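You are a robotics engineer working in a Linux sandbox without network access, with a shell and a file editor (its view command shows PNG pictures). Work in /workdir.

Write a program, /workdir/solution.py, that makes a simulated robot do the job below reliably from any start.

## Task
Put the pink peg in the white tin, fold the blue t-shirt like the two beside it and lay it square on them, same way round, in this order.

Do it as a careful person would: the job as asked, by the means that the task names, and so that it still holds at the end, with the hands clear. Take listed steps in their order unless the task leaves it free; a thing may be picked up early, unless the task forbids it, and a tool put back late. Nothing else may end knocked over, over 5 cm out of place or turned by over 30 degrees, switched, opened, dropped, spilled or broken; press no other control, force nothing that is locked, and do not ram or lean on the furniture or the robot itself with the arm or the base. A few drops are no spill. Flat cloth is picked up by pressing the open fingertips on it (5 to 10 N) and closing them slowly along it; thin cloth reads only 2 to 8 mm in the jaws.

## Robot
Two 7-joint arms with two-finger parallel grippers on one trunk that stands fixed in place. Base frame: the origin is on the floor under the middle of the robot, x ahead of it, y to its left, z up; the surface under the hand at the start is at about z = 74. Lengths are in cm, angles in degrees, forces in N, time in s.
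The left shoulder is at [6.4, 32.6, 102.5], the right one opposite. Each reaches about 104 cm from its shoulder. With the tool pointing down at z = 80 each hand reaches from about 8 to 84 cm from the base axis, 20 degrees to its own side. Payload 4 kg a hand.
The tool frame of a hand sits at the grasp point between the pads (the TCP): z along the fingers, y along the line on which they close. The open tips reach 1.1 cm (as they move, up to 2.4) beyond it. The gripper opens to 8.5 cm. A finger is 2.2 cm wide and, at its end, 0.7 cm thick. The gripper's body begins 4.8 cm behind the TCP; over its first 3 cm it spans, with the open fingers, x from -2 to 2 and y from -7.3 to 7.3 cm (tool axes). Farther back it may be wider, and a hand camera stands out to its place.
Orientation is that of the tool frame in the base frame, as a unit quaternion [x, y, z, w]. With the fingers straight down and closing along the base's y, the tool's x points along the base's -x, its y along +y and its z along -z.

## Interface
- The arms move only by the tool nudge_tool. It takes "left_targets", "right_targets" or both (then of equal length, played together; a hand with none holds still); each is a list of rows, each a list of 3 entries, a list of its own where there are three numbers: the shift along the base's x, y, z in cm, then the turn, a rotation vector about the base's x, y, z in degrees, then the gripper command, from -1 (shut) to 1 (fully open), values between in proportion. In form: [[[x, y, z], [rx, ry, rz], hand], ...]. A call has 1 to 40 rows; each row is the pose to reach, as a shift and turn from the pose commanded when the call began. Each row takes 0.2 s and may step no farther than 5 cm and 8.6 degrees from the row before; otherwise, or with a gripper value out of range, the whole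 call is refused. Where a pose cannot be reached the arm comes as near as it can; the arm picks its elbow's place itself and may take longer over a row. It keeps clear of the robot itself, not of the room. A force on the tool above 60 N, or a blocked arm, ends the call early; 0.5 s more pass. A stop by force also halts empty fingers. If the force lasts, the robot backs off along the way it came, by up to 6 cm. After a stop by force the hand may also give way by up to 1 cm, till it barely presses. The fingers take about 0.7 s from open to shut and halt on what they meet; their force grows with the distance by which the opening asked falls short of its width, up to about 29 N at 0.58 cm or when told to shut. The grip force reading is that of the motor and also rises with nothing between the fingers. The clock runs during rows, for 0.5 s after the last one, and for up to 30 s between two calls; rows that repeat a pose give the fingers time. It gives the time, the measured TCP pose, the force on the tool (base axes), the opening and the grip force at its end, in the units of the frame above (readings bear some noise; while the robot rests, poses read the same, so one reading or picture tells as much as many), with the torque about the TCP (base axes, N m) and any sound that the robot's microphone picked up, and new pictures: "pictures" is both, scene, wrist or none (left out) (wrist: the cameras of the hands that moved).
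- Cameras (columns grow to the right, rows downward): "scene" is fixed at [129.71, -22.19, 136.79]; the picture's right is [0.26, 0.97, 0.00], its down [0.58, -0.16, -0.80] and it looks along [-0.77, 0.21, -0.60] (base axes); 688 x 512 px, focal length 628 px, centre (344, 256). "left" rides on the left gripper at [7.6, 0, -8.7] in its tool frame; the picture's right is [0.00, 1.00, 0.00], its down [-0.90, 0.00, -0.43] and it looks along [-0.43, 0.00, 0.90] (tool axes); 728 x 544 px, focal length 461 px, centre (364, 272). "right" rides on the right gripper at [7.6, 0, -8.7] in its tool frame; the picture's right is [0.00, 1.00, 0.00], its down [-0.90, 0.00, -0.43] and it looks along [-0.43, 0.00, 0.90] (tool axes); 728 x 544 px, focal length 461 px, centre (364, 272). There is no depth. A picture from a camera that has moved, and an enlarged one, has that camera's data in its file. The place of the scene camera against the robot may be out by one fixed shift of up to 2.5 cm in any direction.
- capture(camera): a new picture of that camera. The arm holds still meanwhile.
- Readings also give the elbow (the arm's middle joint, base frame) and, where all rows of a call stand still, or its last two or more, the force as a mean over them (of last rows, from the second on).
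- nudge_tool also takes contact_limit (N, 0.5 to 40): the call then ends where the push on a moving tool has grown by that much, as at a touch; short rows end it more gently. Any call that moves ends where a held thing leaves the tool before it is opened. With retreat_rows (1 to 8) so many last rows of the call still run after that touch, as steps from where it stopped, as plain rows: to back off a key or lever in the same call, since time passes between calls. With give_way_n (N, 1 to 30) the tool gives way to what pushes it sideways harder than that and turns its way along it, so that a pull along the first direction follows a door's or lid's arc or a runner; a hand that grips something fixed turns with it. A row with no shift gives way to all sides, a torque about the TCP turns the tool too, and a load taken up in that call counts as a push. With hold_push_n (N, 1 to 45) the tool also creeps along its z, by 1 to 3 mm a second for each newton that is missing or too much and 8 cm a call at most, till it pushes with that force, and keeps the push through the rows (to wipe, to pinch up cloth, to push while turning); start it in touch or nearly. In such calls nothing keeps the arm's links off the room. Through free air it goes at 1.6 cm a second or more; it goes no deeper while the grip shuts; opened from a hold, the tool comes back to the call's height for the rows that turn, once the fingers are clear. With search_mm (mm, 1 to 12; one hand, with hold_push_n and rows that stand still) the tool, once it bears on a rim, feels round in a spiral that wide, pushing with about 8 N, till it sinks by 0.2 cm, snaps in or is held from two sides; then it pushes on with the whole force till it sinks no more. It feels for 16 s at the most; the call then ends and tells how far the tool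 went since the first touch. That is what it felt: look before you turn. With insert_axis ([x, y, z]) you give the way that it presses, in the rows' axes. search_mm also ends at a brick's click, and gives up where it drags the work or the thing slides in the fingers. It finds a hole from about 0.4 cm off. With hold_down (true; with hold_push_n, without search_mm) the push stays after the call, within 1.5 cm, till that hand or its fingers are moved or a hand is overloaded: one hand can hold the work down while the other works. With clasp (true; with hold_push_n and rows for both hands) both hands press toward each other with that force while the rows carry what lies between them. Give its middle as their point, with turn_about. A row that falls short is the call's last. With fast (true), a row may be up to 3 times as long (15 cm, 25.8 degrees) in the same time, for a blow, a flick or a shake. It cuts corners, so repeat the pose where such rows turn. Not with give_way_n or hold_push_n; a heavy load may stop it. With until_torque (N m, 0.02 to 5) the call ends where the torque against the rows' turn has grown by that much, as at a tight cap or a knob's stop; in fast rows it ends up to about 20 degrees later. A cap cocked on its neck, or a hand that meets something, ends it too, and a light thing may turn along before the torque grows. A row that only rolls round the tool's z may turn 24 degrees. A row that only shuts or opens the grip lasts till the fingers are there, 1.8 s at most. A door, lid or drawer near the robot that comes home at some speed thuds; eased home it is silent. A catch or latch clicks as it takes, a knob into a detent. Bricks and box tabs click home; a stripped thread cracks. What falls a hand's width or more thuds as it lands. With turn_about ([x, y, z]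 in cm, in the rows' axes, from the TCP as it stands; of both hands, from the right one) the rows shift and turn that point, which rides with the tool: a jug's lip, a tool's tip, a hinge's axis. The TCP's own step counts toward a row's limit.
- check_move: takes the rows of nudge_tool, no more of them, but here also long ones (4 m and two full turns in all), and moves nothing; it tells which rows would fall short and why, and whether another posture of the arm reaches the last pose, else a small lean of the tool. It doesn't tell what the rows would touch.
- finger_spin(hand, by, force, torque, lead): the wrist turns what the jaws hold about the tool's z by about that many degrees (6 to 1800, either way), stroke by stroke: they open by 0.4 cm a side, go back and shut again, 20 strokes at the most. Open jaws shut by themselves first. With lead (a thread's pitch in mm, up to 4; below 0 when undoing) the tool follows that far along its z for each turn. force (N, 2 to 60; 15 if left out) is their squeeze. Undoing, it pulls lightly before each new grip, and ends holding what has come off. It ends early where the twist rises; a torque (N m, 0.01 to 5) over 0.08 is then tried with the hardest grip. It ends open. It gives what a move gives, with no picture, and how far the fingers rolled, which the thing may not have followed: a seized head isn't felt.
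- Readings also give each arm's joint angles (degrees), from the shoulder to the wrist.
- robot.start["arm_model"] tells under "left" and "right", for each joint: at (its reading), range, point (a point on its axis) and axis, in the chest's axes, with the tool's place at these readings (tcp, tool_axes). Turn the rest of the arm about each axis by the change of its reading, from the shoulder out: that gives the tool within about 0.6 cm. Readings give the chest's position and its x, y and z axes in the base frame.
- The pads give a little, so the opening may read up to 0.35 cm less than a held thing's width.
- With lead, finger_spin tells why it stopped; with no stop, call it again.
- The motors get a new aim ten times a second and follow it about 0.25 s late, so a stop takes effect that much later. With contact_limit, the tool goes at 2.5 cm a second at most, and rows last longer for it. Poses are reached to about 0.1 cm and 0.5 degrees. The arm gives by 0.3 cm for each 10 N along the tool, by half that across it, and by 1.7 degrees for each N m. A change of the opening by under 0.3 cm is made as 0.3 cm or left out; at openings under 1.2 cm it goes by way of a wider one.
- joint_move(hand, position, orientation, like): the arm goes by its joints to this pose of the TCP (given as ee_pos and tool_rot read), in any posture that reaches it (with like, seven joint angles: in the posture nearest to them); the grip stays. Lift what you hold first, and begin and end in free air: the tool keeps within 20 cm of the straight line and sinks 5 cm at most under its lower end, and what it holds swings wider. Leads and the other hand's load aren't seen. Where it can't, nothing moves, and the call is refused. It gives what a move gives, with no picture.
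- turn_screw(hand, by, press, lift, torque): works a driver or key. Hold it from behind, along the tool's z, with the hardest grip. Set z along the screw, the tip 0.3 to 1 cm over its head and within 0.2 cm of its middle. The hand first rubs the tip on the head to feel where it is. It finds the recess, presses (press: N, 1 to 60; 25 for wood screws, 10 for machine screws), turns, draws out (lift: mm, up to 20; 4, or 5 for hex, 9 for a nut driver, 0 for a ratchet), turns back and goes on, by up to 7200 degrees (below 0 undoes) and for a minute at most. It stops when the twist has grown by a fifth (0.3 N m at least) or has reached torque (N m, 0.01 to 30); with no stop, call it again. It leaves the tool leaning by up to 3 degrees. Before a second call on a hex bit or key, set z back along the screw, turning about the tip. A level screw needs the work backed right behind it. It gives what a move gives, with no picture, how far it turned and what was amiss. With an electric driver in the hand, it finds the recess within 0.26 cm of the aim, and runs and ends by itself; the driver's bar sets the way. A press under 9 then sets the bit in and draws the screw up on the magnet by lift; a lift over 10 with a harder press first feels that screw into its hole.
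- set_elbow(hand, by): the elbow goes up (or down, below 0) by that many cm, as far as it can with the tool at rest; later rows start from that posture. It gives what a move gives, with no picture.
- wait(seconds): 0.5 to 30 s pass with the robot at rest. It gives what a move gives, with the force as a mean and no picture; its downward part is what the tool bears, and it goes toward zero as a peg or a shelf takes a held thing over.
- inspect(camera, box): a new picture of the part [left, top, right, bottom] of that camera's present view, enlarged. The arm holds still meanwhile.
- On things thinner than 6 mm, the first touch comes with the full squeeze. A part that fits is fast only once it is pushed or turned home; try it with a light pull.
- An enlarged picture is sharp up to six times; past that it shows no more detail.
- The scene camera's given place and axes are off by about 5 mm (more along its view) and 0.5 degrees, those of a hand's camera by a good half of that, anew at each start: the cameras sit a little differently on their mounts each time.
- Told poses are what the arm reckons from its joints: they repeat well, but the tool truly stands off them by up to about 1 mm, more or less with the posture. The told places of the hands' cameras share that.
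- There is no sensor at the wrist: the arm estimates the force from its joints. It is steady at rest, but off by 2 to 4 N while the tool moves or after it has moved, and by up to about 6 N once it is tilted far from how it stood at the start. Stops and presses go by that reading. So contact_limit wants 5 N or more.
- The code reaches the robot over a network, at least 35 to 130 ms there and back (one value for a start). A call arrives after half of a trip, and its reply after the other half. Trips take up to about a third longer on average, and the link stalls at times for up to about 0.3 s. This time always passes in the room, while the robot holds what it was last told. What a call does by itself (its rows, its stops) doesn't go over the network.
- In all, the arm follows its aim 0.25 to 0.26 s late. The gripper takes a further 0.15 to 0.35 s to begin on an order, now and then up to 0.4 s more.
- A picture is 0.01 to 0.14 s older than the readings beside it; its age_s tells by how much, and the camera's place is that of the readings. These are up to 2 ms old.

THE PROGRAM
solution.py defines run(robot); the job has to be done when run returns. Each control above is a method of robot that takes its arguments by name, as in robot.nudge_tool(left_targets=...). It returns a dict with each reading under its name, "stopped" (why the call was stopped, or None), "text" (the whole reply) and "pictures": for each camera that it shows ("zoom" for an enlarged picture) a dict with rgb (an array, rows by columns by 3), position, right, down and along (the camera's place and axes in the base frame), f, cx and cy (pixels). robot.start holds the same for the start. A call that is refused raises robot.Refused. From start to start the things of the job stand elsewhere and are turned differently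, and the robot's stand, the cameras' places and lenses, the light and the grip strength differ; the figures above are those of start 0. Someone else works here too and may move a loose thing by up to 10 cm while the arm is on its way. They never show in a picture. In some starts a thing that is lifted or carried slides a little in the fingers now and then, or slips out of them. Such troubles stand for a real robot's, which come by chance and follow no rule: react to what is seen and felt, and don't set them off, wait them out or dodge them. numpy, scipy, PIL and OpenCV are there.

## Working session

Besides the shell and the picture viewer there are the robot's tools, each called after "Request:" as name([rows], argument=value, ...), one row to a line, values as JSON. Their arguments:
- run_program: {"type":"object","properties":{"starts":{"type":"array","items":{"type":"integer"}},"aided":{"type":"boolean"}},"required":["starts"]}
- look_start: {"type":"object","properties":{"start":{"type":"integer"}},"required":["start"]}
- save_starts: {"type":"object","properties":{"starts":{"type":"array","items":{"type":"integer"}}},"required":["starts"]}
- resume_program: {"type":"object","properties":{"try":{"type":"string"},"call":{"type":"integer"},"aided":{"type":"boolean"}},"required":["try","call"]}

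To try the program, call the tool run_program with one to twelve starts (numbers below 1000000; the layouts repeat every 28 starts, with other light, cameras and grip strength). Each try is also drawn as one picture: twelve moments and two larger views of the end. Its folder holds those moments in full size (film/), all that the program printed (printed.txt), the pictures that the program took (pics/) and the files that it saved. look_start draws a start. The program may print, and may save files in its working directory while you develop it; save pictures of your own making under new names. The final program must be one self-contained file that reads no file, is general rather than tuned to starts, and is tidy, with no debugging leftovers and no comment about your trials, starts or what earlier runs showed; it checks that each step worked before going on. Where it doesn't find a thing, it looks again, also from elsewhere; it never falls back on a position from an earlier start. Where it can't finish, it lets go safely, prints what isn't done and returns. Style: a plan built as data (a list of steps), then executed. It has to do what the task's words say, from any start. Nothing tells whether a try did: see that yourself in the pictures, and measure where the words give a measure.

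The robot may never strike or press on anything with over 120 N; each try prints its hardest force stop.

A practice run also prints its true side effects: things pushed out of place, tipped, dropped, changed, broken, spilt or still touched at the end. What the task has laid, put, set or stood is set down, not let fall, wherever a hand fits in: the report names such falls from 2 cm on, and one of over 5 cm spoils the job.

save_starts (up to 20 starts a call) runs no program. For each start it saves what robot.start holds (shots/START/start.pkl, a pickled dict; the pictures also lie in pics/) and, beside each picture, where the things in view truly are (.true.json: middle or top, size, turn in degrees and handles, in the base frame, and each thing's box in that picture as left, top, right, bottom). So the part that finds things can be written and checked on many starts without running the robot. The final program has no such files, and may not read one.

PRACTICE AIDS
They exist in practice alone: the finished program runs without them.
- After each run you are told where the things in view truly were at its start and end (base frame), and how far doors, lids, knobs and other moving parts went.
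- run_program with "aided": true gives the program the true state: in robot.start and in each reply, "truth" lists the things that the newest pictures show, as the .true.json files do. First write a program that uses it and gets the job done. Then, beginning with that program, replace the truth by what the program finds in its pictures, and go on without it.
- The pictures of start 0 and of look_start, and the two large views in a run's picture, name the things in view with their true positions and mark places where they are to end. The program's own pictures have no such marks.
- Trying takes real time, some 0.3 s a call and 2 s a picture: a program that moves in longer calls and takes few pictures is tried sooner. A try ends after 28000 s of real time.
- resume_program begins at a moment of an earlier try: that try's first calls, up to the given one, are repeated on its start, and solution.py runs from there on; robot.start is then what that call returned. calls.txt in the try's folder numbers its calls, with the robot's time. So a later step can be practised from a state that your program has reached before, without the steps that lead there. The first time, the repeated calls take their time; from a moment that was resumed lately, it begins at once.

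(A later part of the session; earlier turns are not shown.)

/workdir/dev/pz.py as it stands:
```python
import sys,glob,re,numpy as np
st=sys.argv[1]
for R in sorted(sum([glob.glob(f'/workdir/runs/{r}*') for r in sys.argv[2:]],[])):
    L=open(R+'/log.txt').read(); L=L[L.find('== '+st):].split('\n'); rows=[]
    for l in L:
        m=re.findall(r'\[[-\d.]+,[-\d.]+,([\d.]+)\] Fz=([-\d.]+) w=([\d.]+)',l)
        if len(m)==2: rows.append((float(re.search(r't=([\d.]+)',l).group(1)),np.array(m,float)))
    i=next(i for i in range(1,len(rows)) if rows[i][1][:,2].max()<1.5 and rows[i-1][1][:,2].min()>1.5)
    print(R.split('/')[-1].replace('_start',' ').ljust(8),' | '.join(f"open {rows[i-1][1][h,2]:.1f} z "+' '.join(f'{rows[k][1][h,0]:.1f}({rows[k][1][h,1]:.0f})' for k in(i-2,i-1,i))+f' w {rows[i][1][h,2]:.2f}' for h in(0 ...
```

```bash
cd /workdir && python dev/sm.py 034; python dev/pz.py c4 034; RES=.1 python dev/st.py 034 4; ls view; cat dev/st.py
```

```text
# 86 {}
   c1 [0.49, 0.49] z76.9 hem [-1.8 24.4] tip [30.2 34. ] top 42.1 line 102.0 
   c2 [0.23, 0.33] z76.8 width [17.5 18.3] head 101.2 v -9.2 9.2 u -2.4 42.0 
   c3 [0.69, 0.63] z78.4 width [17.9 18.4] head 101.7 v -9.3 9.6 u -1.8 20.2 
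   bites 6.9 7.6 held [[1.7, 6.8], [1.7, -6.6]] c4 [0.79, 0.92] z81.3 edges [-0.2 -0. 1.2 0.1] 
   z81.3 edges [-0.2 -0. 1.2 0.1] 
   TRUE centre [-0.8, -0.9] neck [9.5, -0.5] corners [[-10.1, -9.8], [-9.7, 8.5], [10.0, 7.0], [8.9, -9.9]] zc 79.3
# 94 {}
   c1 [0.44, 0.36] z76.7 hem [-2. 25.6] tip [30.6 36. ] top 42.5 line 102.5 
   c2 [0.23, 0.23] z77.5 width [18.5 18.8] head 101.6 v -9.7 9.5 u -2.3 42.6 
   c3 [0.4, 0.23] z77.8 width [17.1 18.6] head 102.9 v -9.5 9.8 u -2.1 20.1 
   bites 7.9 5.8 held [[1.4, 6.1], [1.4, -6.7]] c4 [0.85, 0.85] z81.4 edges [-0.3 0.3 1. 0.7] 
   z81.4 edges [-0.3 0.3 1. 0.7] 
   TRUE centre [-1.0, -0.1] neck [9.2, -0.9] corners [[-9.3, -10.0], [-10.2, 9.5], [9.5, 7.3], [10.0, -8.3]] zc 79.4
# 98 {}
   ! 24 p1 STOP stopped in row 4 (left hand): the force on the tool changed by as much as was asked; the commanded pose now lies on
   c1 [0.43, 0.36] z76.7 hem [-2.5 23.9] tip [29.4 34.3] top 41.6 line 102.1 
   c2 [0.32, 0.24] z77.4 width [18. 18.5] head 100.4 v -9.4 9.4 u -2.8 41.5 
   c3 [0.28, 0.6] z78.5 width [17.9 18.7] head 102.1 v -9.6 9.7 u -1.8 19.7 
   bites 7.6 5.8 held [[1.4, 6.5], [1.4, -7.1]] c4 [0.84, 0.8] z81.4 edges [-0.3 0.5 1.1 0.4] 
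   z81.4 edges [-0.3 0.6 1.1 0.4] 
   TRUE centre [-0.7, -0.3] neck [9.7, -0.2] corners [[-9.5, -9.9], [-9.2, 9.3], [10.0, 7.8], [9.4, -8.4]] zc 79.4
# 105 {}
   c1 [0.43, 0.35] z76.8 hem [-3.3 24.1] tip [28.5 35.6] top 41.8 line 103.7 
   c2 [0.29, 0.29] z77.0 width [17.5 18.8] head 102.3 v -9.4 9.6 u -3.1 41.4 
   c3 [0.43, 0.29] z78.3 width [17.7 18.5] head 103.5 v -9.3 9.8 u -2.3 19.9 
   bites 8.0 6.3 held [[1.3, 6.4], [1.3, -6.9]] c4 [0.96, 0.75] z81.5 edges [-0.1 -0.4 0.5 0.8] 
   z81.5 edges [-0.2 -0.3 0.5 0.7] 
   TRUE centre [-0.9, 0.1] neck [8.3, -0.6] corners [[-8.7, -9.6], [-10.5, 8.6], [8.7, 8.2], [9.0, -8.6]] zc 79.4
# 115 {}
   c1 [0.35, 0.21] z76.7 hem [-0.8 24.5] tip [30.9 33.9] top 42.2 line 102.9 
   c2 [0.28, 0.24] z77.2 width [18.4 18.2] head 103.4 v -9.3 9.3 u -2.3 42.0 
   c3 [0.35, 0.35] z78.0 width [18.2 18.7] head 101.9 v -9.6 9.6 u -2.1 19.8 
   bites 5.1 8.0 held [[1.4, 7.5], [1.4, -6.6]] c4 [0.63, 0.8] z81.6 edges [0.3 0. 0.6 1.5] 
   z81.6 edges [ 0.4 -0. 0.6 1.6] 
   TRUE centre [-1.4, 0.0] neck [8.9, -0.5] corners [[-11.3, -8.2], [-9.0, 10.5], [9.6, 8.1], [7.2, -9.7]] zc 79.4
# 200 {}
   c1 [0.52, 0.24] z76.7 hem [-1.7 25.5] tip [30.1 35. ] top 41.7 line 103.1 
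   c2 [0.24, 0.24] z77.1 width [18.4 17.9] head 102.7 v -9.4 9.9 u -2.5 41.7 
   c3 [0.41, 0.24] z78.2 width [18.7 19.2] head 103.7 v -9.7 9.7 u -1.9 20.2 
   bites 7.8 5.6 held [[1.7, 6.9], [1.7, -7.6]] c4 [0.8, 0.71] z81.2 edges [-0.3 0. 0.9 0.9] 
   z81.2 edges [-0.3 0.1 0.9 0.9] 
   TRUE centre [-0.8, -0.0] neck [9.1, 0.1] corners [[-8.8, -9.8], [-10.2, 8.8], [8.9, 9.9], [9.8, -8.5]] zc 79.4
# 201 {}
   c1 [0.57, 0.21] z76.4 hem [-1. 24.6] tip [30.7 34. ] top 42.3 line 102.7 
   c2 [0.27, 0.24] z76.9 width [17.6 18.1] head 102.2 v -9.1 9.2 u -2.3 42.1 
   c3 [0.63, 0.36] z77.8 width [18.7 18.5] head 101.6 v -9.5 9.9 u -2.1 20.2 
   bites 8.0 8.0 held [[1.9, 6.9], [1.9, -6.9]] c4 [0.84, 0.75] z81.7 edges [-0.2 -0.1 1. -0. ] 
   z81.7 edges [-0.2 -0.2 1. 0. ] 
   TRUE centre [-1.1, -0.6] neck [8.8, -0.7] corners [[-10.0, -8.6], [-9.9, 8.7], [9.6, 6.7], [8.7, -10.0]] zc 79.5
# 202 {}
   c1 [0.31, 0.25] z76.7 hem [-0.6 25.6] tip [31.3 34. ] top 42.3 line 103.1 
   c2 [0.36, 0.25] z76.9 width [17.4 17.8] head 102.8 v -9.0 9.0 u -2.6 42.1 
   c3 [0.28, 0.39] z78.2 width [17.1 18.1] head 99.3 v -9.3 9.2 u -2.4 19.9 
   bites 6.5 8.0 held [[1.2, 6.5], [1.2, -6.0]] c4 [0.53, 0.67] z81.3 edges [0. 0.7 0.7 0.8] 
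   z81.3 edges [-0. 0.8 0.8 0.9] 
   TRUE centre [-0.8, -0.4] neck [9.5, -0.4] corners [[-11.1, -8.5], [-8.9, 9.7], [10.6, 6.9], [8.7, -9.9]] zc 79.3
# 203 {}
   !! p1 SETBACK Setback('the fingers did not close on the peg')
   c1 [0.4, 0.28] z76.5 hem [-2.8 25.2] tip [28.9 35.7] top 42.1 line 104.8 
   c2 [0.28, 0.24] z77.2 width [18.1 19.1] head 103.8 v -9.8 9.8 u -2.9 41.9 
   c3 [0.44, 0.28] z78.2 width [17.7 19. ] head 104.3 v -9.5 10.0 u -2.1 20.3 
   bites 8.0 5.3 held [[1.4, 6.3], [1.4, -7.2]] c4 [0.8, 0.68] z81.6 edges [-0.2 -0.4 -0.1 1.4] 
   z81.6 edges [-0.3 -0.5 -0.1 1.5] 
   TRUE centre [-0.9, 0.7] neck [9.2, 0.6] corners [[-9.1, -9.0], [-10.2, 10.0], [9.5, 9.2], [9.1, -8.0]] zc 79.4
# 204 {}
   c1 [0.45, 0.25] z76.9 hem [-2.3 25.3] tip [29.9 35.1] top 41.7 line 101.4 
   c2 [0.28, 0.25] z76.9 width [18.4 18.3] head 100.9 v -9.4 9.4 u -3.0 41.5 
   c3 [0.45, 0.4] z78.0 width [18.3 19. ] head 101.1 v -9.6 9.7 u -2.7 20.1 
   bites 8.0 6.9 held [[1.1, 6.7], [1.1, -7.0]] c4 [0.65, 0.85] z81.4 edges [-0.6 0.5 1.2 0.5] 
   z81.4 edges [-0.6 0.4 1.2 0.5] 
   TRUE centre [-0.6, -0.5] neck [9.2, -0.3] corners [[-10.4, -9.5], [-9.6, 9.1], [9.9, 7.6], [9.1, -9.9]] zc 79.3
# 205 {}
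   c1 [0.36, 0.4] z76.8 hem [-2.7 24.6] tip [29.1 35.8] top 42.1 line 104.2 
   c2 [0.2, 0.32] z77.3 width [17.7 19.6] head 102.3 v -9.7 9.9 u -2.7 42.2 
   c3 [0.4, 0.48] z79.1 width [17.4 18.8] head 104.7 v -9.6 10.0 u -2.1 20.0 
   bites 8.0 5.4 held [[1.3, 6.2], [1.3, -7.0]] c4 [0.55, 0.84] z81.9 edges [ 0.5 -0.9 0.2 1.3] 
   z81.9 edges [ 0.5 -0.8 0.2 1.3] 
   TRUE centre [-1.4, 0.2] neck [8.4, 1.2] corners [[-10.7, -8.5], [-9.7, 10.0], [8.8, 8.9], [9.2, -7.0]] zc 79.4
# 206 {}
   c1 [0.57, 0.63] z76.8 hem [-3.2 23.3] tip [28.1 34.6] top 41.6 line 105.5 
   c2 [0.27, 0.23] z76.7 width [17.5 19.2] head 103.3 v -9.5 9.9 u -3.0 41.3 
   c3 [0.53, 0.4] z78.3 width [17.7 19. ] head 104.3 v -9.5 9.8 u -1.8 19.9 
   bites 8.0 6.4 held [[1.3, 6.4], [1.3, -6.9]] c4 [0.84, 0.67] z81.5 edges [-0.5 0.3 1.5 0.4] 
   z81.5 edges [-0.5 0.4 1.5 0.3] 
   TRUE centre [-0.5, -0.8] neck [9.5, -1.9] corners [[-10.1, -9.8], [-9.8, 9.0], [9.9, 7.5], [8.4, -10.6]] zc 79.3
034 105  open 8.0 z 77.5(2) 75.8(4) 76.9(7) w 0.96 | open 6.2 z 77.4(1) 76.1(3) 76.6(8) w 0.75 dt 2.8
034 115  open 5.2 z 77.3(-1) 76.6(6) 76.9(7) w 0.63 | open 8.1 z 77.5(2) 76.3(3) 76.6(7) w 0.80 dt 5.6
034 200  open 7.9 z 77.5(-2) 75.6(8) 76.7(10) w 0.80 | open 5.6 z 77.4(2) 76.4(4) 76.7(9) w 0.71 dt 2.6
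034 201  open 8.0 z 77.3(1) 75.6(5) 76.7(8) w 0.84 | open 8.1 z 77.4(1) 75.5(2) 76.6(7) w 0.75 dt 3.3
034 202  open 6.5 z 77.3(0) 75.9(7) 76.5(7) w 0.53 | open 8.1 z 77.4(-2) 75.6(6) 76.7(8) w 0.67 dt 3.0
034 203  open 8.1 z 77.4(-1) 75.6(6) 76.8(9) w 0.80 | open 5.4 z 77.4(-2) 76.2(8) 76.6(8) w 0.68 dt 3.0
034 204  open 8.2 z 77.3(1) 75.4(5) 76.6(7) w 0.65 | open 7.0 z 77.4(3) 75.9(7) 76.7(7) w 0.85 dt 3.3
034 205  open 8.2 z 77.5(-1) 75.4(5) 76.6(8) w 0.55 | open 5.5 z 77.4(-0) 76.2(6) 76.6(9) w 0.84 dt 3.2
034 206  open 8.0 z 77.4(0) 75.6(4) 76.6(8) w 0.84 | open 6.5 z 77.4(-0) 76.0(6) 76.6(8) w 0.67 dt 3.0
034 86   open 7.0 z 77.4(0) 76.1(6) 76.8(7) w 0.79 | open 7.6 z 77.4(1) 75.7(5) 76.6(8) w 0.92 dt 4.0
034 94   open 8.0 z 77.4(-0) 75.6(7) 76.7(7) w 0.85 | open 5.8 z 77.5(3) 76.4(3) 76.8(8) w 0.85 dt 5.6
034 98   open 7.8 z 77.5(1) 75.6(6) 76.6(8) w 0.84 | open 5.8 z 77.4(-0) 76.3(6) 76.7(8) w 0.80 dt 3.7
a.png
b.png
c.png
m0.png
m16.png
m24.png
m8.png
out.png
import sys,glob,pickle; sys.path.insert(0,'/workdir/dev')
from lib0 import *
# st.py run [stages 1234] [starts] : zoomed ortho of the check picture after each cloth step
run=sys.argv[1]; stages=(sys.argv[2] if len(sys.argv)>2 else '1234'); only=sys.argv[3:]
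rows=[]; res=float(__import__('os').environ.get('RES',.13))
for R in sorted(glob.glob(f'/workdir/runs/{run}_start*'),key=lambda r:int(r.split('start')[1])):
    if only and R.split('start')[1] not in only: continue
    row=[]; ok=False
    for st in stages:
        fs=sorted(glob.glob(R+f'/*_k{st}_*.pkl')); fs=(sorted(glob.glob(R+'/[01]*_k5_*.pkl')) or fs)[-1:] if st=='4' else fs[-1:]
        hx,hy={'1':(20,25),'2':(13,25),'3':(13,15),'4':(16,14)}[st]
        if len(stages)>1: hx=20 if '1' in stages else 16
        if not fs: row.append(np.zeros((int(2*hx/res),int(2*hy/res),3),np.uint8)); continue
        P=pickle.load(open(fs[0],'rb')); z={'1':74.4,'2':74.6,'3':75,'4':79}[st]; ok=True
        o=ortho(P,z).astype(int); m=(o[...,2]>o[...,0]*1.5+5)&(o[...,2]>o[...,1]*1.2)
        m=cv2.morphologyEx(m.astype(np.uint8),cv2.MORPH_OPEN,np.ones((7,7)))
        r,c=np.nonzero(m); cx,cy=(round(30+(r.min()+r.max())/16),round(-50+(c.min()+c.max())/16)) if len(r) else (60,0)
        kw=dict(x=(cx-hx,cx+hx),y=(cy-hy,cy+hy),res=res)
        im=ortho(P,z,**kw); im=np.clip(im*(190/np.percentile(im,90)),0,255).astype(np.uint8)[::-1,::-1].copy()
        cv2.putText(im,R.split('start')[-1],(5,20),0,.6,(0,0,0),2); row.append(im[:int(2*hx/res),:int(2*hy/res)])
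    if ok: rows.append(np.hstack(row))
n=min(len(rows),max(1,1650//rows[0].shape[1]))
while len(rows)%n: rows.append(np.zeros_like(rows[0]))
cv2.imwrite('/workdir/view/a.png',np.vstack([np.hstack(rows[i:i+n]) for i in range(0,len(rows),n)])[...,::-1])
```

View /workdir/view/a.png

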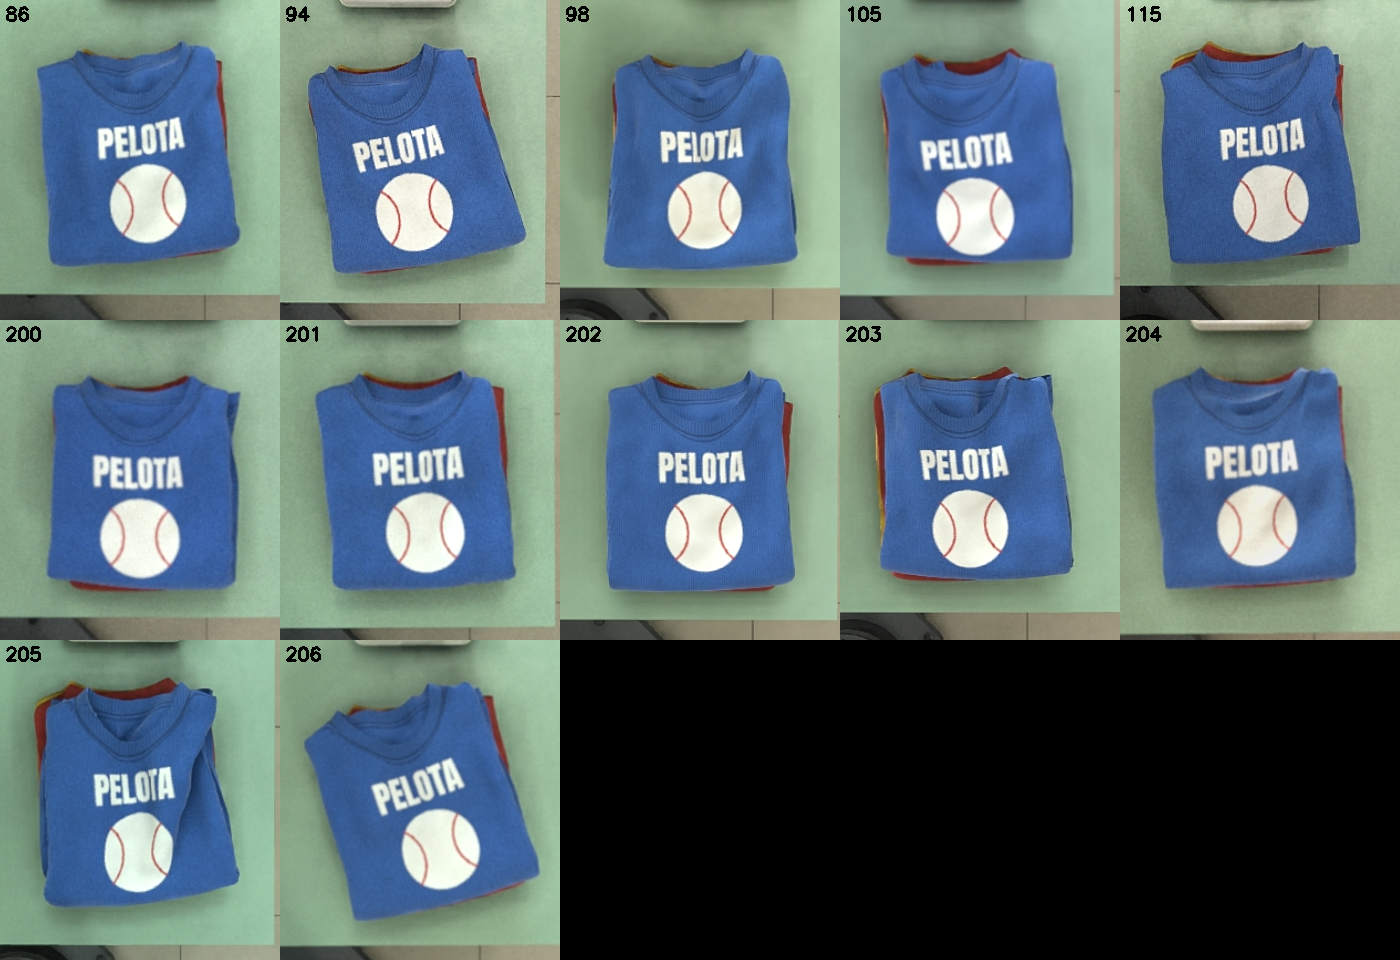

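```bash
cd /workdir && RES=.1 python dev/st.py 034 3 && cp view/a.png view/c.png && RES=.1 python dev/st.py 034 123 205 203 206
```

```text
(no output)
```

View /workdir/view/c.png

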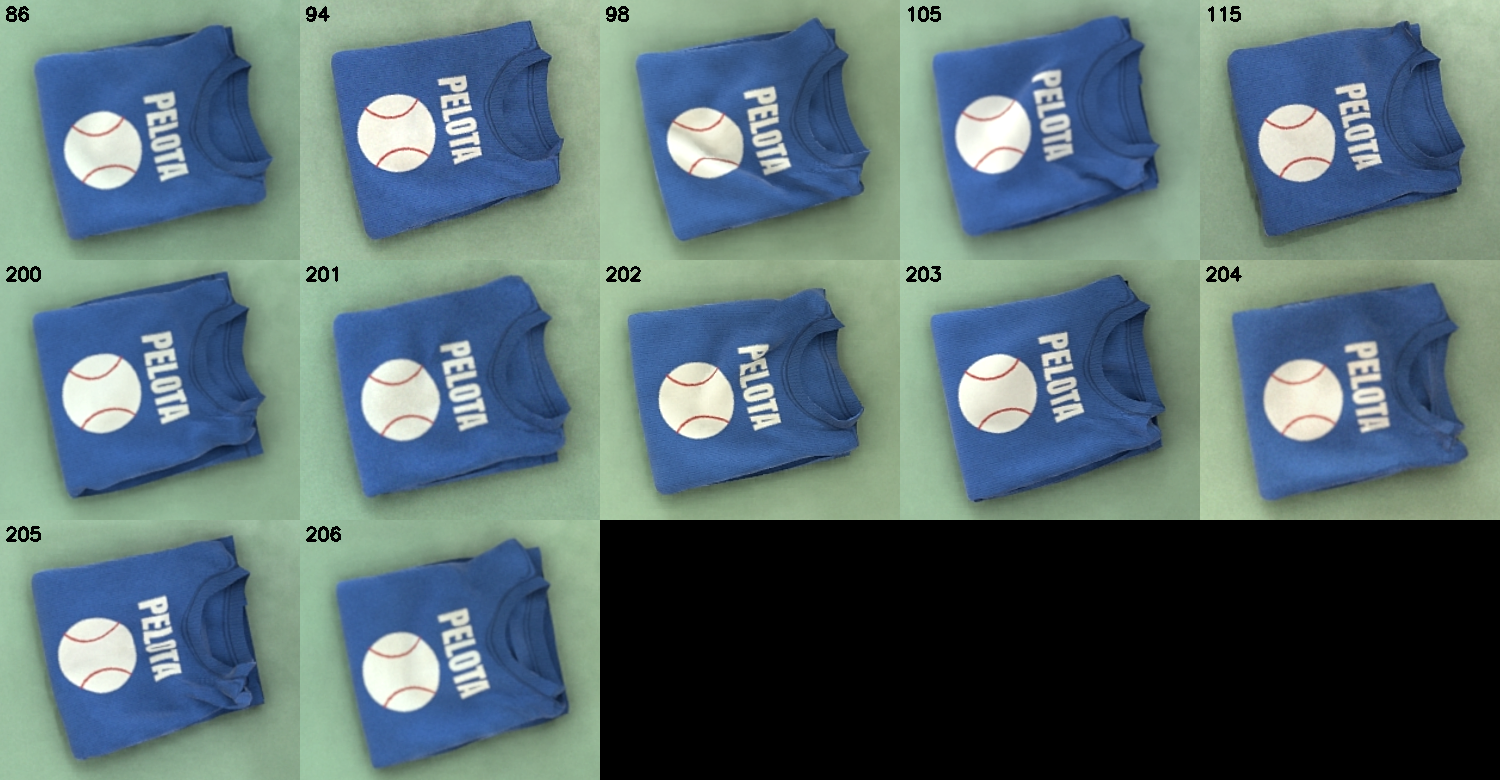

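View /workdir/view/a.png

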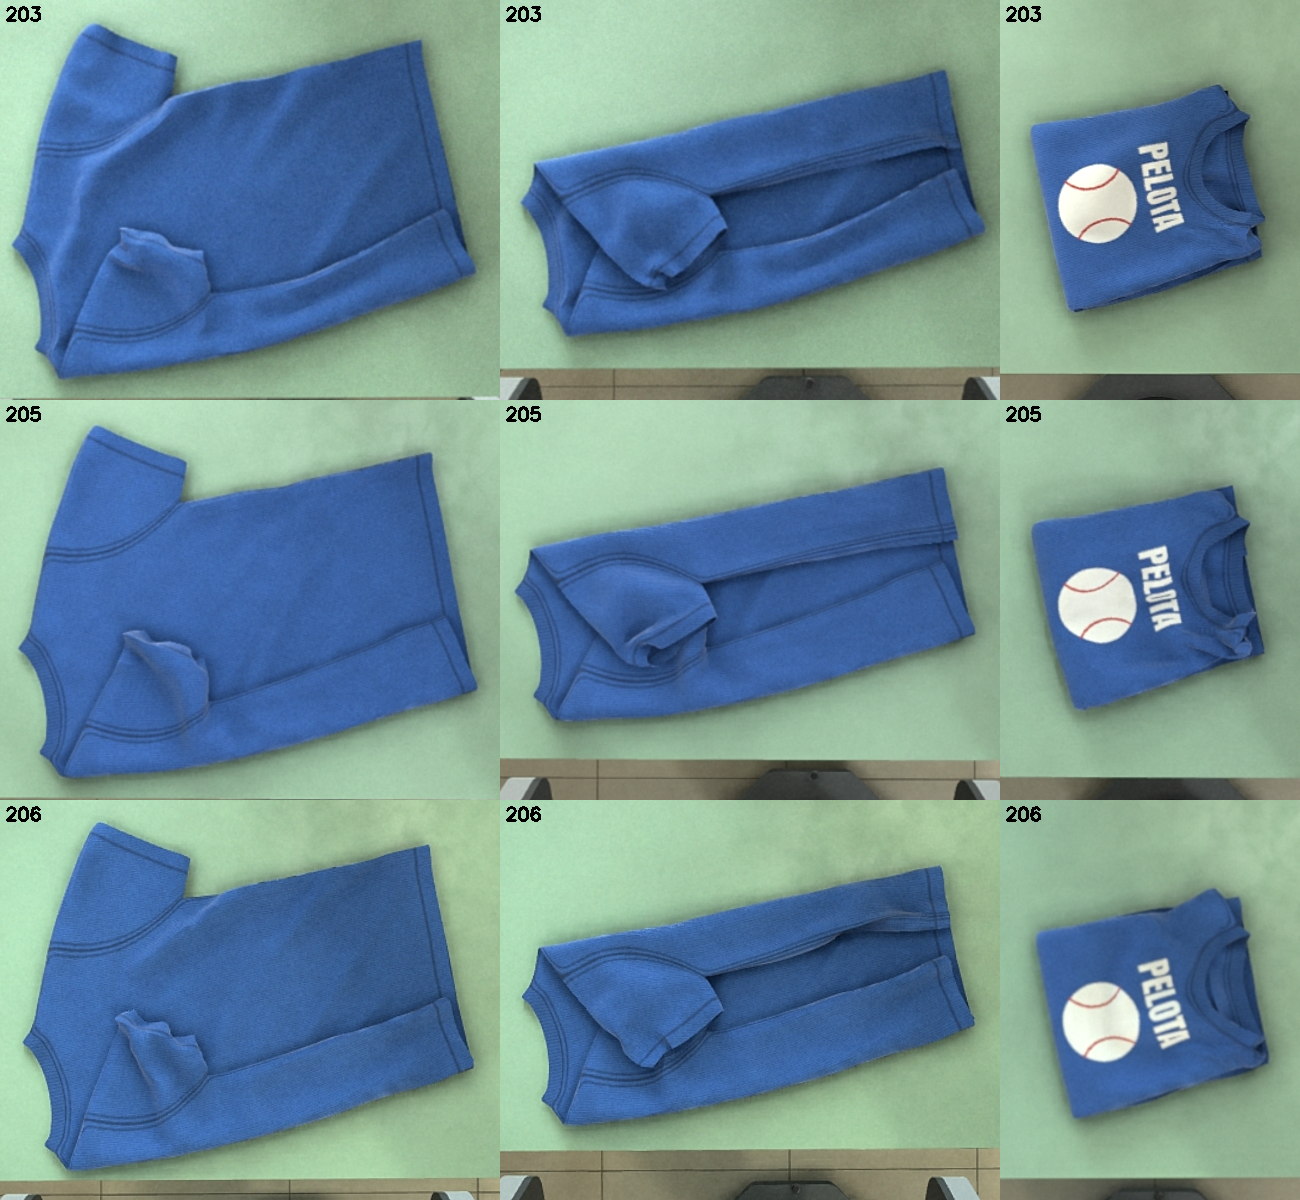

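```bash
cd /workdir && for r in 021 024 029 034; do echo RUN $r; python dev/sm.py $r | python -c "
import sys,re,numpy as np
t=sys.stdin.read()
for c in ('c1','c2','c3','c4'):
    m=np.array(re.findall(c+r' \[([\d.]+), ([\d.]+)\] z([\d.]+)',t),float)
    if len(m): print(c,len(m),'mean',m.mean(0).round(2),'min',m.min(0),'max',m.max(0))
"; done; for c in c1 c2 c3; do python dev/pz.py $c 029 | head -4;  python dev/pz.py $c 034 | head -4; done; RES=.1 python dev/st.py 029 3
```

```text
RUN 021
c1 12 mean [ 0.38  0.35 76.59] min [ 0.28  0.2  76.3 ] max [ 0.49  0.67 76.8 ]
c2 12 mean [ 0.29  0.27 76.95] min [ 0.21  0.22 76.5 ] max [ 0.4   0.33 77.4 ]
c3 12 mean [ 0.42  0.37 78.02] min [ 0.24  0.31 77.4 ] max [ 0.68  0.45 78.8 ]
RUN 024
c1 12 mean [ 0.38  0.36 76.67] min [ 0.32  0.27 76.5 ] max [ 0.56  0.56 77.  ]
c2 12 mean [ 0.29  0.27 76.89] min [ 0.2   0.19 76.6 ] max [ 0.48  0.33 77.5 ]
c3 12 mean [ 0.38  0.35 78.22] min [ 0.24  0.29 77.4 ] max [ 0.48  0.43 80.3 ]
c4 13 mean [ 0.78  0.76 81.22] min [ 0.56  0.35 78.7 ] max [ 1.05  0.92 81.7 ]
RUN 029
c1 12 mean [ 0.43  0.27 76.58] min [ 0.29  0.19 76.3 ] max [ 0.69  0.36 76.8 ]
c2 12 mean [ 0.31  0.25 76.88] min [ 0.23  0.2  76.4 ] max [ 0.59  0.33 77.2 ]
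c3 12 mean [ 0.37  0.34 78.11] min [ 0.25  0.24 77.7 ] max [ 0.55  0.45 78.9 ]
c4 12 mean [ 0.8   0.76 81.51] min [ 0.59  0.63 81.2 ] max [ 0.96  0.99 82.4 ]
RUN 034
c1 12 mean [ 0.44  0.34 76.72] min [ 0.31  0.21 76.4 ] max [ 0.57  0.63 76.9 ]
c2 12 mean [ 0.27  0.26 77.08] min [ 0.2   0.23 76.7 ] max [ 0.36  0.33 77.5 ]
c3 12 mean [ 0.44  0.39 78.23] min [ 0.28  0.23 77.8 ] max [ 0.69  0.63 79.1 ]
c4 12 mean [ 0.76  0.77 81.48] min [ 0.53  0.67 81.2 ] max [ 0.96  0.92 81.9 ]
029 109  open 3.5 z 77.2(-2) 76.7(5) 76.8(7) w 0.59 | open 3.5 z 77.2(2) 76.8(2) 76.8(7) w 0.19 dt 5.6
029 111  open 3.5 z 77.1(-2) 76.6(5) 76.8(7) w 0.69 | open 3.5 z 76.8(0) 76.4(6) 76.5(8) w 0.36 dt 5.6
029 112  open 3.5 z 77.1(-1) 76.8(4) 76.8(8) w 0.40 | open 3.5 z 77.1(1) 76.9(3) 76.8(6) w 0.20 dt 5.6
029 113  open 3.5 z 77.1(4) 76.8(4) 76.8(7) w 0.32 | open 3.6 z 77.1(1) 76.6(2) 76.7(7) w 0.35 dt 5.5
034 105  open 3.5 z 77.2(0) 76.7(7) 76.8(8) w 0.43 | open 3.6 z 77.1(-1) 76.6(7) 76.7(7) w 0.35 dt 5.6
034 115  open 3.5 z 77.2(1) 76.8(7) 76.9(6) w 0.35 | open 3.6 z 77.2(-0) 76.8(6) 76.7(7) w 0.21 dt 2.2
034 200  open 3.6 z 77.2(-1) 76.7(6) 76.8(6) w 0.52 | open 3.5 z 77.2(2) 76.7(6) 76.7(6) w 0.24 dt 5.6
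034 201  open 3.6 z 77.1(-1) 76.7(7) 76.8(7) w 0.57 | open 3.6 z 77.2(0) 76.7(6) 76.7(6) w 0.21 dt 5.6
029 109  open 3.5 z 76.9(0) 76.5(4) 76.6(6) w 0.59 | open 3.4 z 77.0(-0) 76.6(5) 76.6(7) w 0.25 dt 5.5
029 111  open 3.6 z 76.9(-2) 76.5(7) 76.6(6) w 0.27 | open 3.4 z 77.0(-0) 76.5(5) 76.5(6) w 0.33 dt 2.2
029 112  open 3.6 z 77.0(1) 76.5(6) 76.6(7) w 0.32 | open 3.4 z 77.0(1) 76.7(6) 76.8(7) w 0.24 dt 2.2
029 113  open 3.5 z 77.0(1) 76.5(5) 76.6(7) w 0.28 | open 3.6 z 77.1(-0) 76.5(4) 76.6(7) w 0.24 dt 3.0
034 105  open 3.5 z 76.9(-0) 76.5(7) 76.6(7) w 0.29 | open 3.4 z 76.9(-0) 76.5(7) 76.6(8) w 0.29 dt 1.4
034 115  open 3.5 z 77.0(0) 76.6(7) 76.6(8) w 0.28 | open 3.6 z 77.0(3) 76.6(7) 76.7(8) w 0.24 dt 1.3
034 200  open 3.5 z 76.9(-0) 76.5(7) 76.6(8) w 0.24 | open 3.4 z 77.0(0) 76.6(7) 76.6(6) w 0.24 dt 1.4
034 201  open 3.6 z 77.0(-2) 76.5(7) 76.6(7) w 0.27 | open 3.4 z 77.0(0) 76.5(7) 76.6(7) w 0.24 dt 2.2
029 109  open 4.0 z 77.0(-2) 76.7(7) 76.7(8) w 0.43 | open 4.0 z 77.1(2) 76.7(6) 76.9(9) w 0.37 dt 5.5
029 111  open 4.1 z 77.1(-1) 76.7(7) 76.7(7) w 0.27 | open 3.9 z 77.2(0) 76.5(4) 76.7(8) w 0.39 dt 2.8
029 112  open 4.0 z 77.1(-1) 76.7(7) 76.8(7) w 0.36 | open 3.9 z 77.2(0) 76.8(3) 76.9(6) w 0.36 dt 2.5
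029 113  open 3.9 z 77.0(4) 76.8(3) 76.8(8) w 0.35 | open 3.9 z 77.2(0) 76.6(2) 76.8(8) w 0.28 dt 3.6
034 105  open 4.0 z 77.1(2) 76.7(6) 76.7(8) w 0.43 | open 3.9 z 77.2(-0) 76.6(6) 76.7(6) w 0.29 dt 2.3
034 115  open 3.7 z 77.1(1) 76.8(8) 76.7(7) w 0.35 | open 4.0 z 77.2(2) 76.6(8) 76.9(7) w 0.35 dt 5.5
034 200  open 4.0 z 77.1(1) 76.7(7) 76.8(7) w 0.41 | open 4.0 z 77.2(1) 76.6(7) 76.8(7) w 0.24 dt 2.6
034 201  open 4.1 z 77.1(-2) 76.6(6) 76.8(8) w 0.63 | open 4.0 z 77.2(0) 76.6(7) 76.8(8) w 0.36 dt 2.1
```

View /workdir/view/a.png

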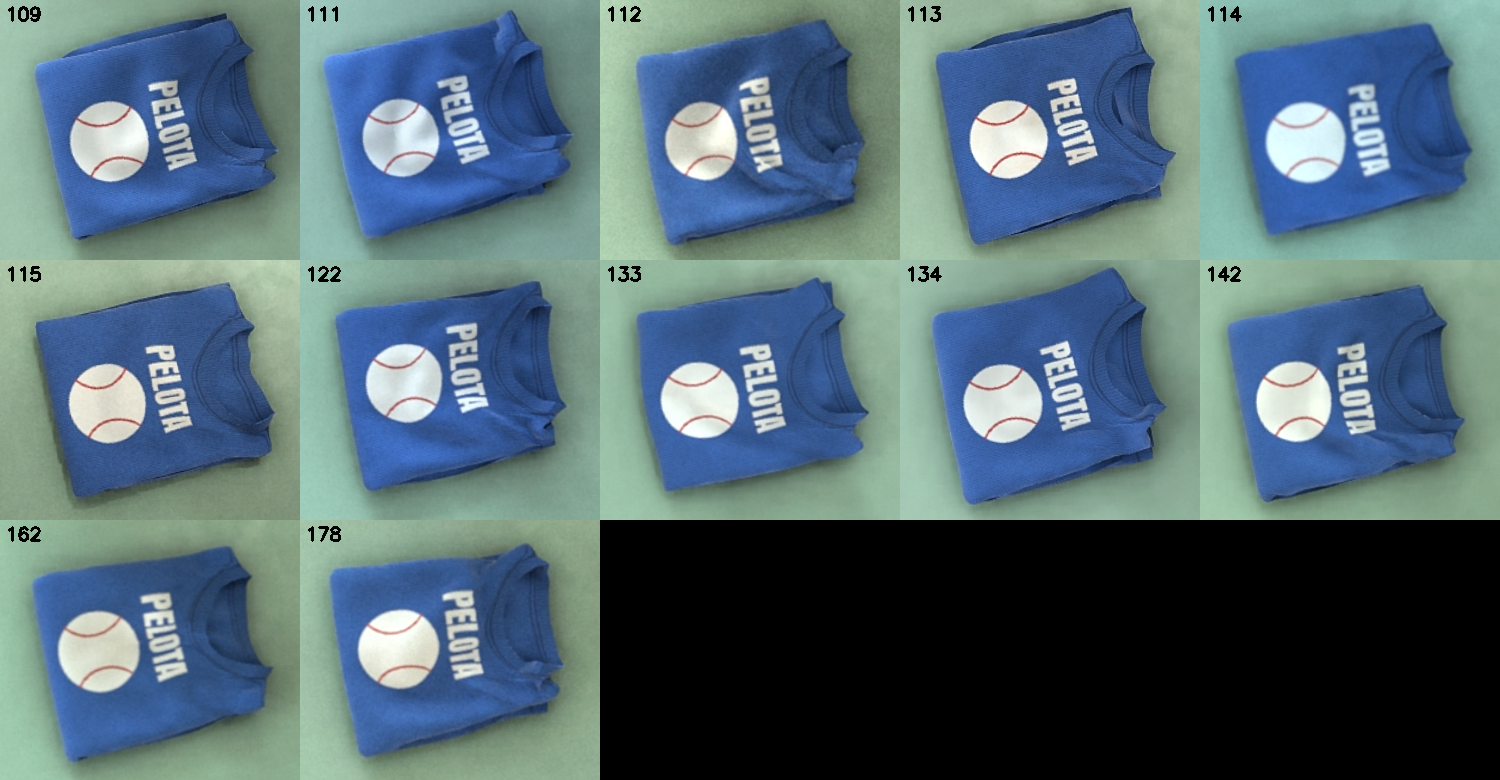

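```bash
cd /workdir && RES=.04 python dev/st.py 034 3 205 105 200 204 && python -c "
import cv2; a=cv2.imread('view/a.png'); print(a.shape)"; grep -A22 '== c3' runs/034_start205/log.txt | cut -c1-260
```

```text
(1300, 1500, 3)
== c3 fold_in_half
86 jm t=166.0 |l [52.0,30.0,112.0] Fz=-0.3 w=8.52 j=[-40,11,-54,89,15,66,-16] |r [47.4,-33.9,102.1] Fz=1.6 w=3.04 j=[-45,11,-50,106,12,53,-9]  
87 jm t=167.4 |l [52.0,30.0,112.0] Fz=-0.2 w=8.52 j=[-40,11,-54,89,14,66,-16] |r [52.0,-29.9,112.0] Fz=0.2 w=3.04 j=[-39,11,-54,89,14,66,-16]  
88 mv t=173.8 |l [54.8,36.2,85.8] Fz=-0.2 w=4.12 j=[-34,42,-40,94,20,51,-22] |r [38.4,32.0,85.8] Fz=1.1 w=3.92 j=[59,70,-54,43,75,84,97]  
89 shot 089_c3_left.pkl
90 shot 090_c3_right.pkl
91 mv t=175.3 |l [54.9,36.1,77.1] Fz=-1.2 w=4.12 j=[-32,51,-35,97,26,40,-25] |r [38.5,32.0,77.1] Fz=1.1 w=3.92 j=[58,76,-53,46,79,77,91]  
92 mv t=178.9 |l [55.0,35.9,76.2] Fz=5.9 w=4.12 j=[-31,51,-35,98,27,38,-26] |r [38.8,32.2,76.6] Fz=6.9 w=4.0 j=[58,77,-52,46,79,77,92]  
93 mv t=184.4 |l [55.0,35.8,76.7] Fz=8.0 w=0.4 j=[-31,51,-35,97,26,39,-26] |r [39.1,32.0,76.8] Fz=7.5 w=0.48 j=[58,77,-52,46,79,76,92]  
94 mv t=185.2 |l [54.8,35.9,77.2] Fz=-1.2 w=0.36 j=[-31,50,-35,97,26,40,-26] |r [39.0,32.0,77.2] Fz=0.7 w=0.48 j=[58,76,-52,46,78,77,92]  
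95 mv t=189.5 |l [62.5,1.2,79.1] Fz=-0.9 w=0.36 j=[18,63,-28,55,27,67,-55] |r [46.0,-2.3,79.0] Fz=1.3 w=0.43 j=[-4,61,-67,107,76,51,96]  
96 mv t=190.8 |l [62.5,1.2,79.1] Fz=-0.7 w=2.95 j=[18,63,-28,55,27,67,-55] |r [46.0,-2.3,79.0] Fz=0.9 w=3.04 j=[-4,61,-67,107,76,51,96]  
97 mv t=192.4 |l [63.2,-2.2,82.6] Fz=-1.3 w=2.95 j=[23,64,-28,45,26,75,-55] |r [46.8,-5.7,82.5] Fz=-0.2 w=3.04 j=[-11,58,-71,108,70,53,103]  
98 mv t=193.4 |l [63.2,-2.2,89.6] Fz=-1.9 w=2.95 j=[24,61,-28,38,24,84,-53] |r [46.7,-5.8,89.5] Fz=0.1 w=3.04 j=[-14,53,-79,103,62,60,109]  
== k3 folded_in_half
99 mv t=199.9 |l [44.0,5.1,118.9] Fz=-1.6 w=8.32 j=[20,11,-36,76,27,81,-56] |r [47.4,-34.0,102.2] Fz=1.1 w=3.04 j=[-46,11,-51,106,12,52,-10]  
100 shot 100_k3_left.pkl
   truth {'centre': [53.6, 5.6, 75.4], 'corners': [[42.1, 12.1, 75.3], [47.9, -6.4, 74.5], [64.2, -3.0, 75.4], [60.2, 16.8, 75.6]], 'top_z': 79.1, 'own_corners': [[58.6, -4.2, 75.2], [55.2, -3.2, 74.6], [58.4, 5.0, 75.5], [55.5, 3.7, 74.5]], 'lies_open': 0.26,
M2 width [17.4 18.8] head 104.7 v -9.6 10.0 u -2.1 20.0
STATE k3 call 100
== c4 lay_on_pile
101 mv t=202.6 |l [47.4,34.0,102.2] Fz=-0.7 w=8.32 j=[-15,6,-15,107,2,52,0] |r [45.8,-24.9,118.9] Fz=0.3 w=8.47 j=[-50,-7,-56,89,-3,70,-7]  
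102 shot 102_c4_right.pkl
```

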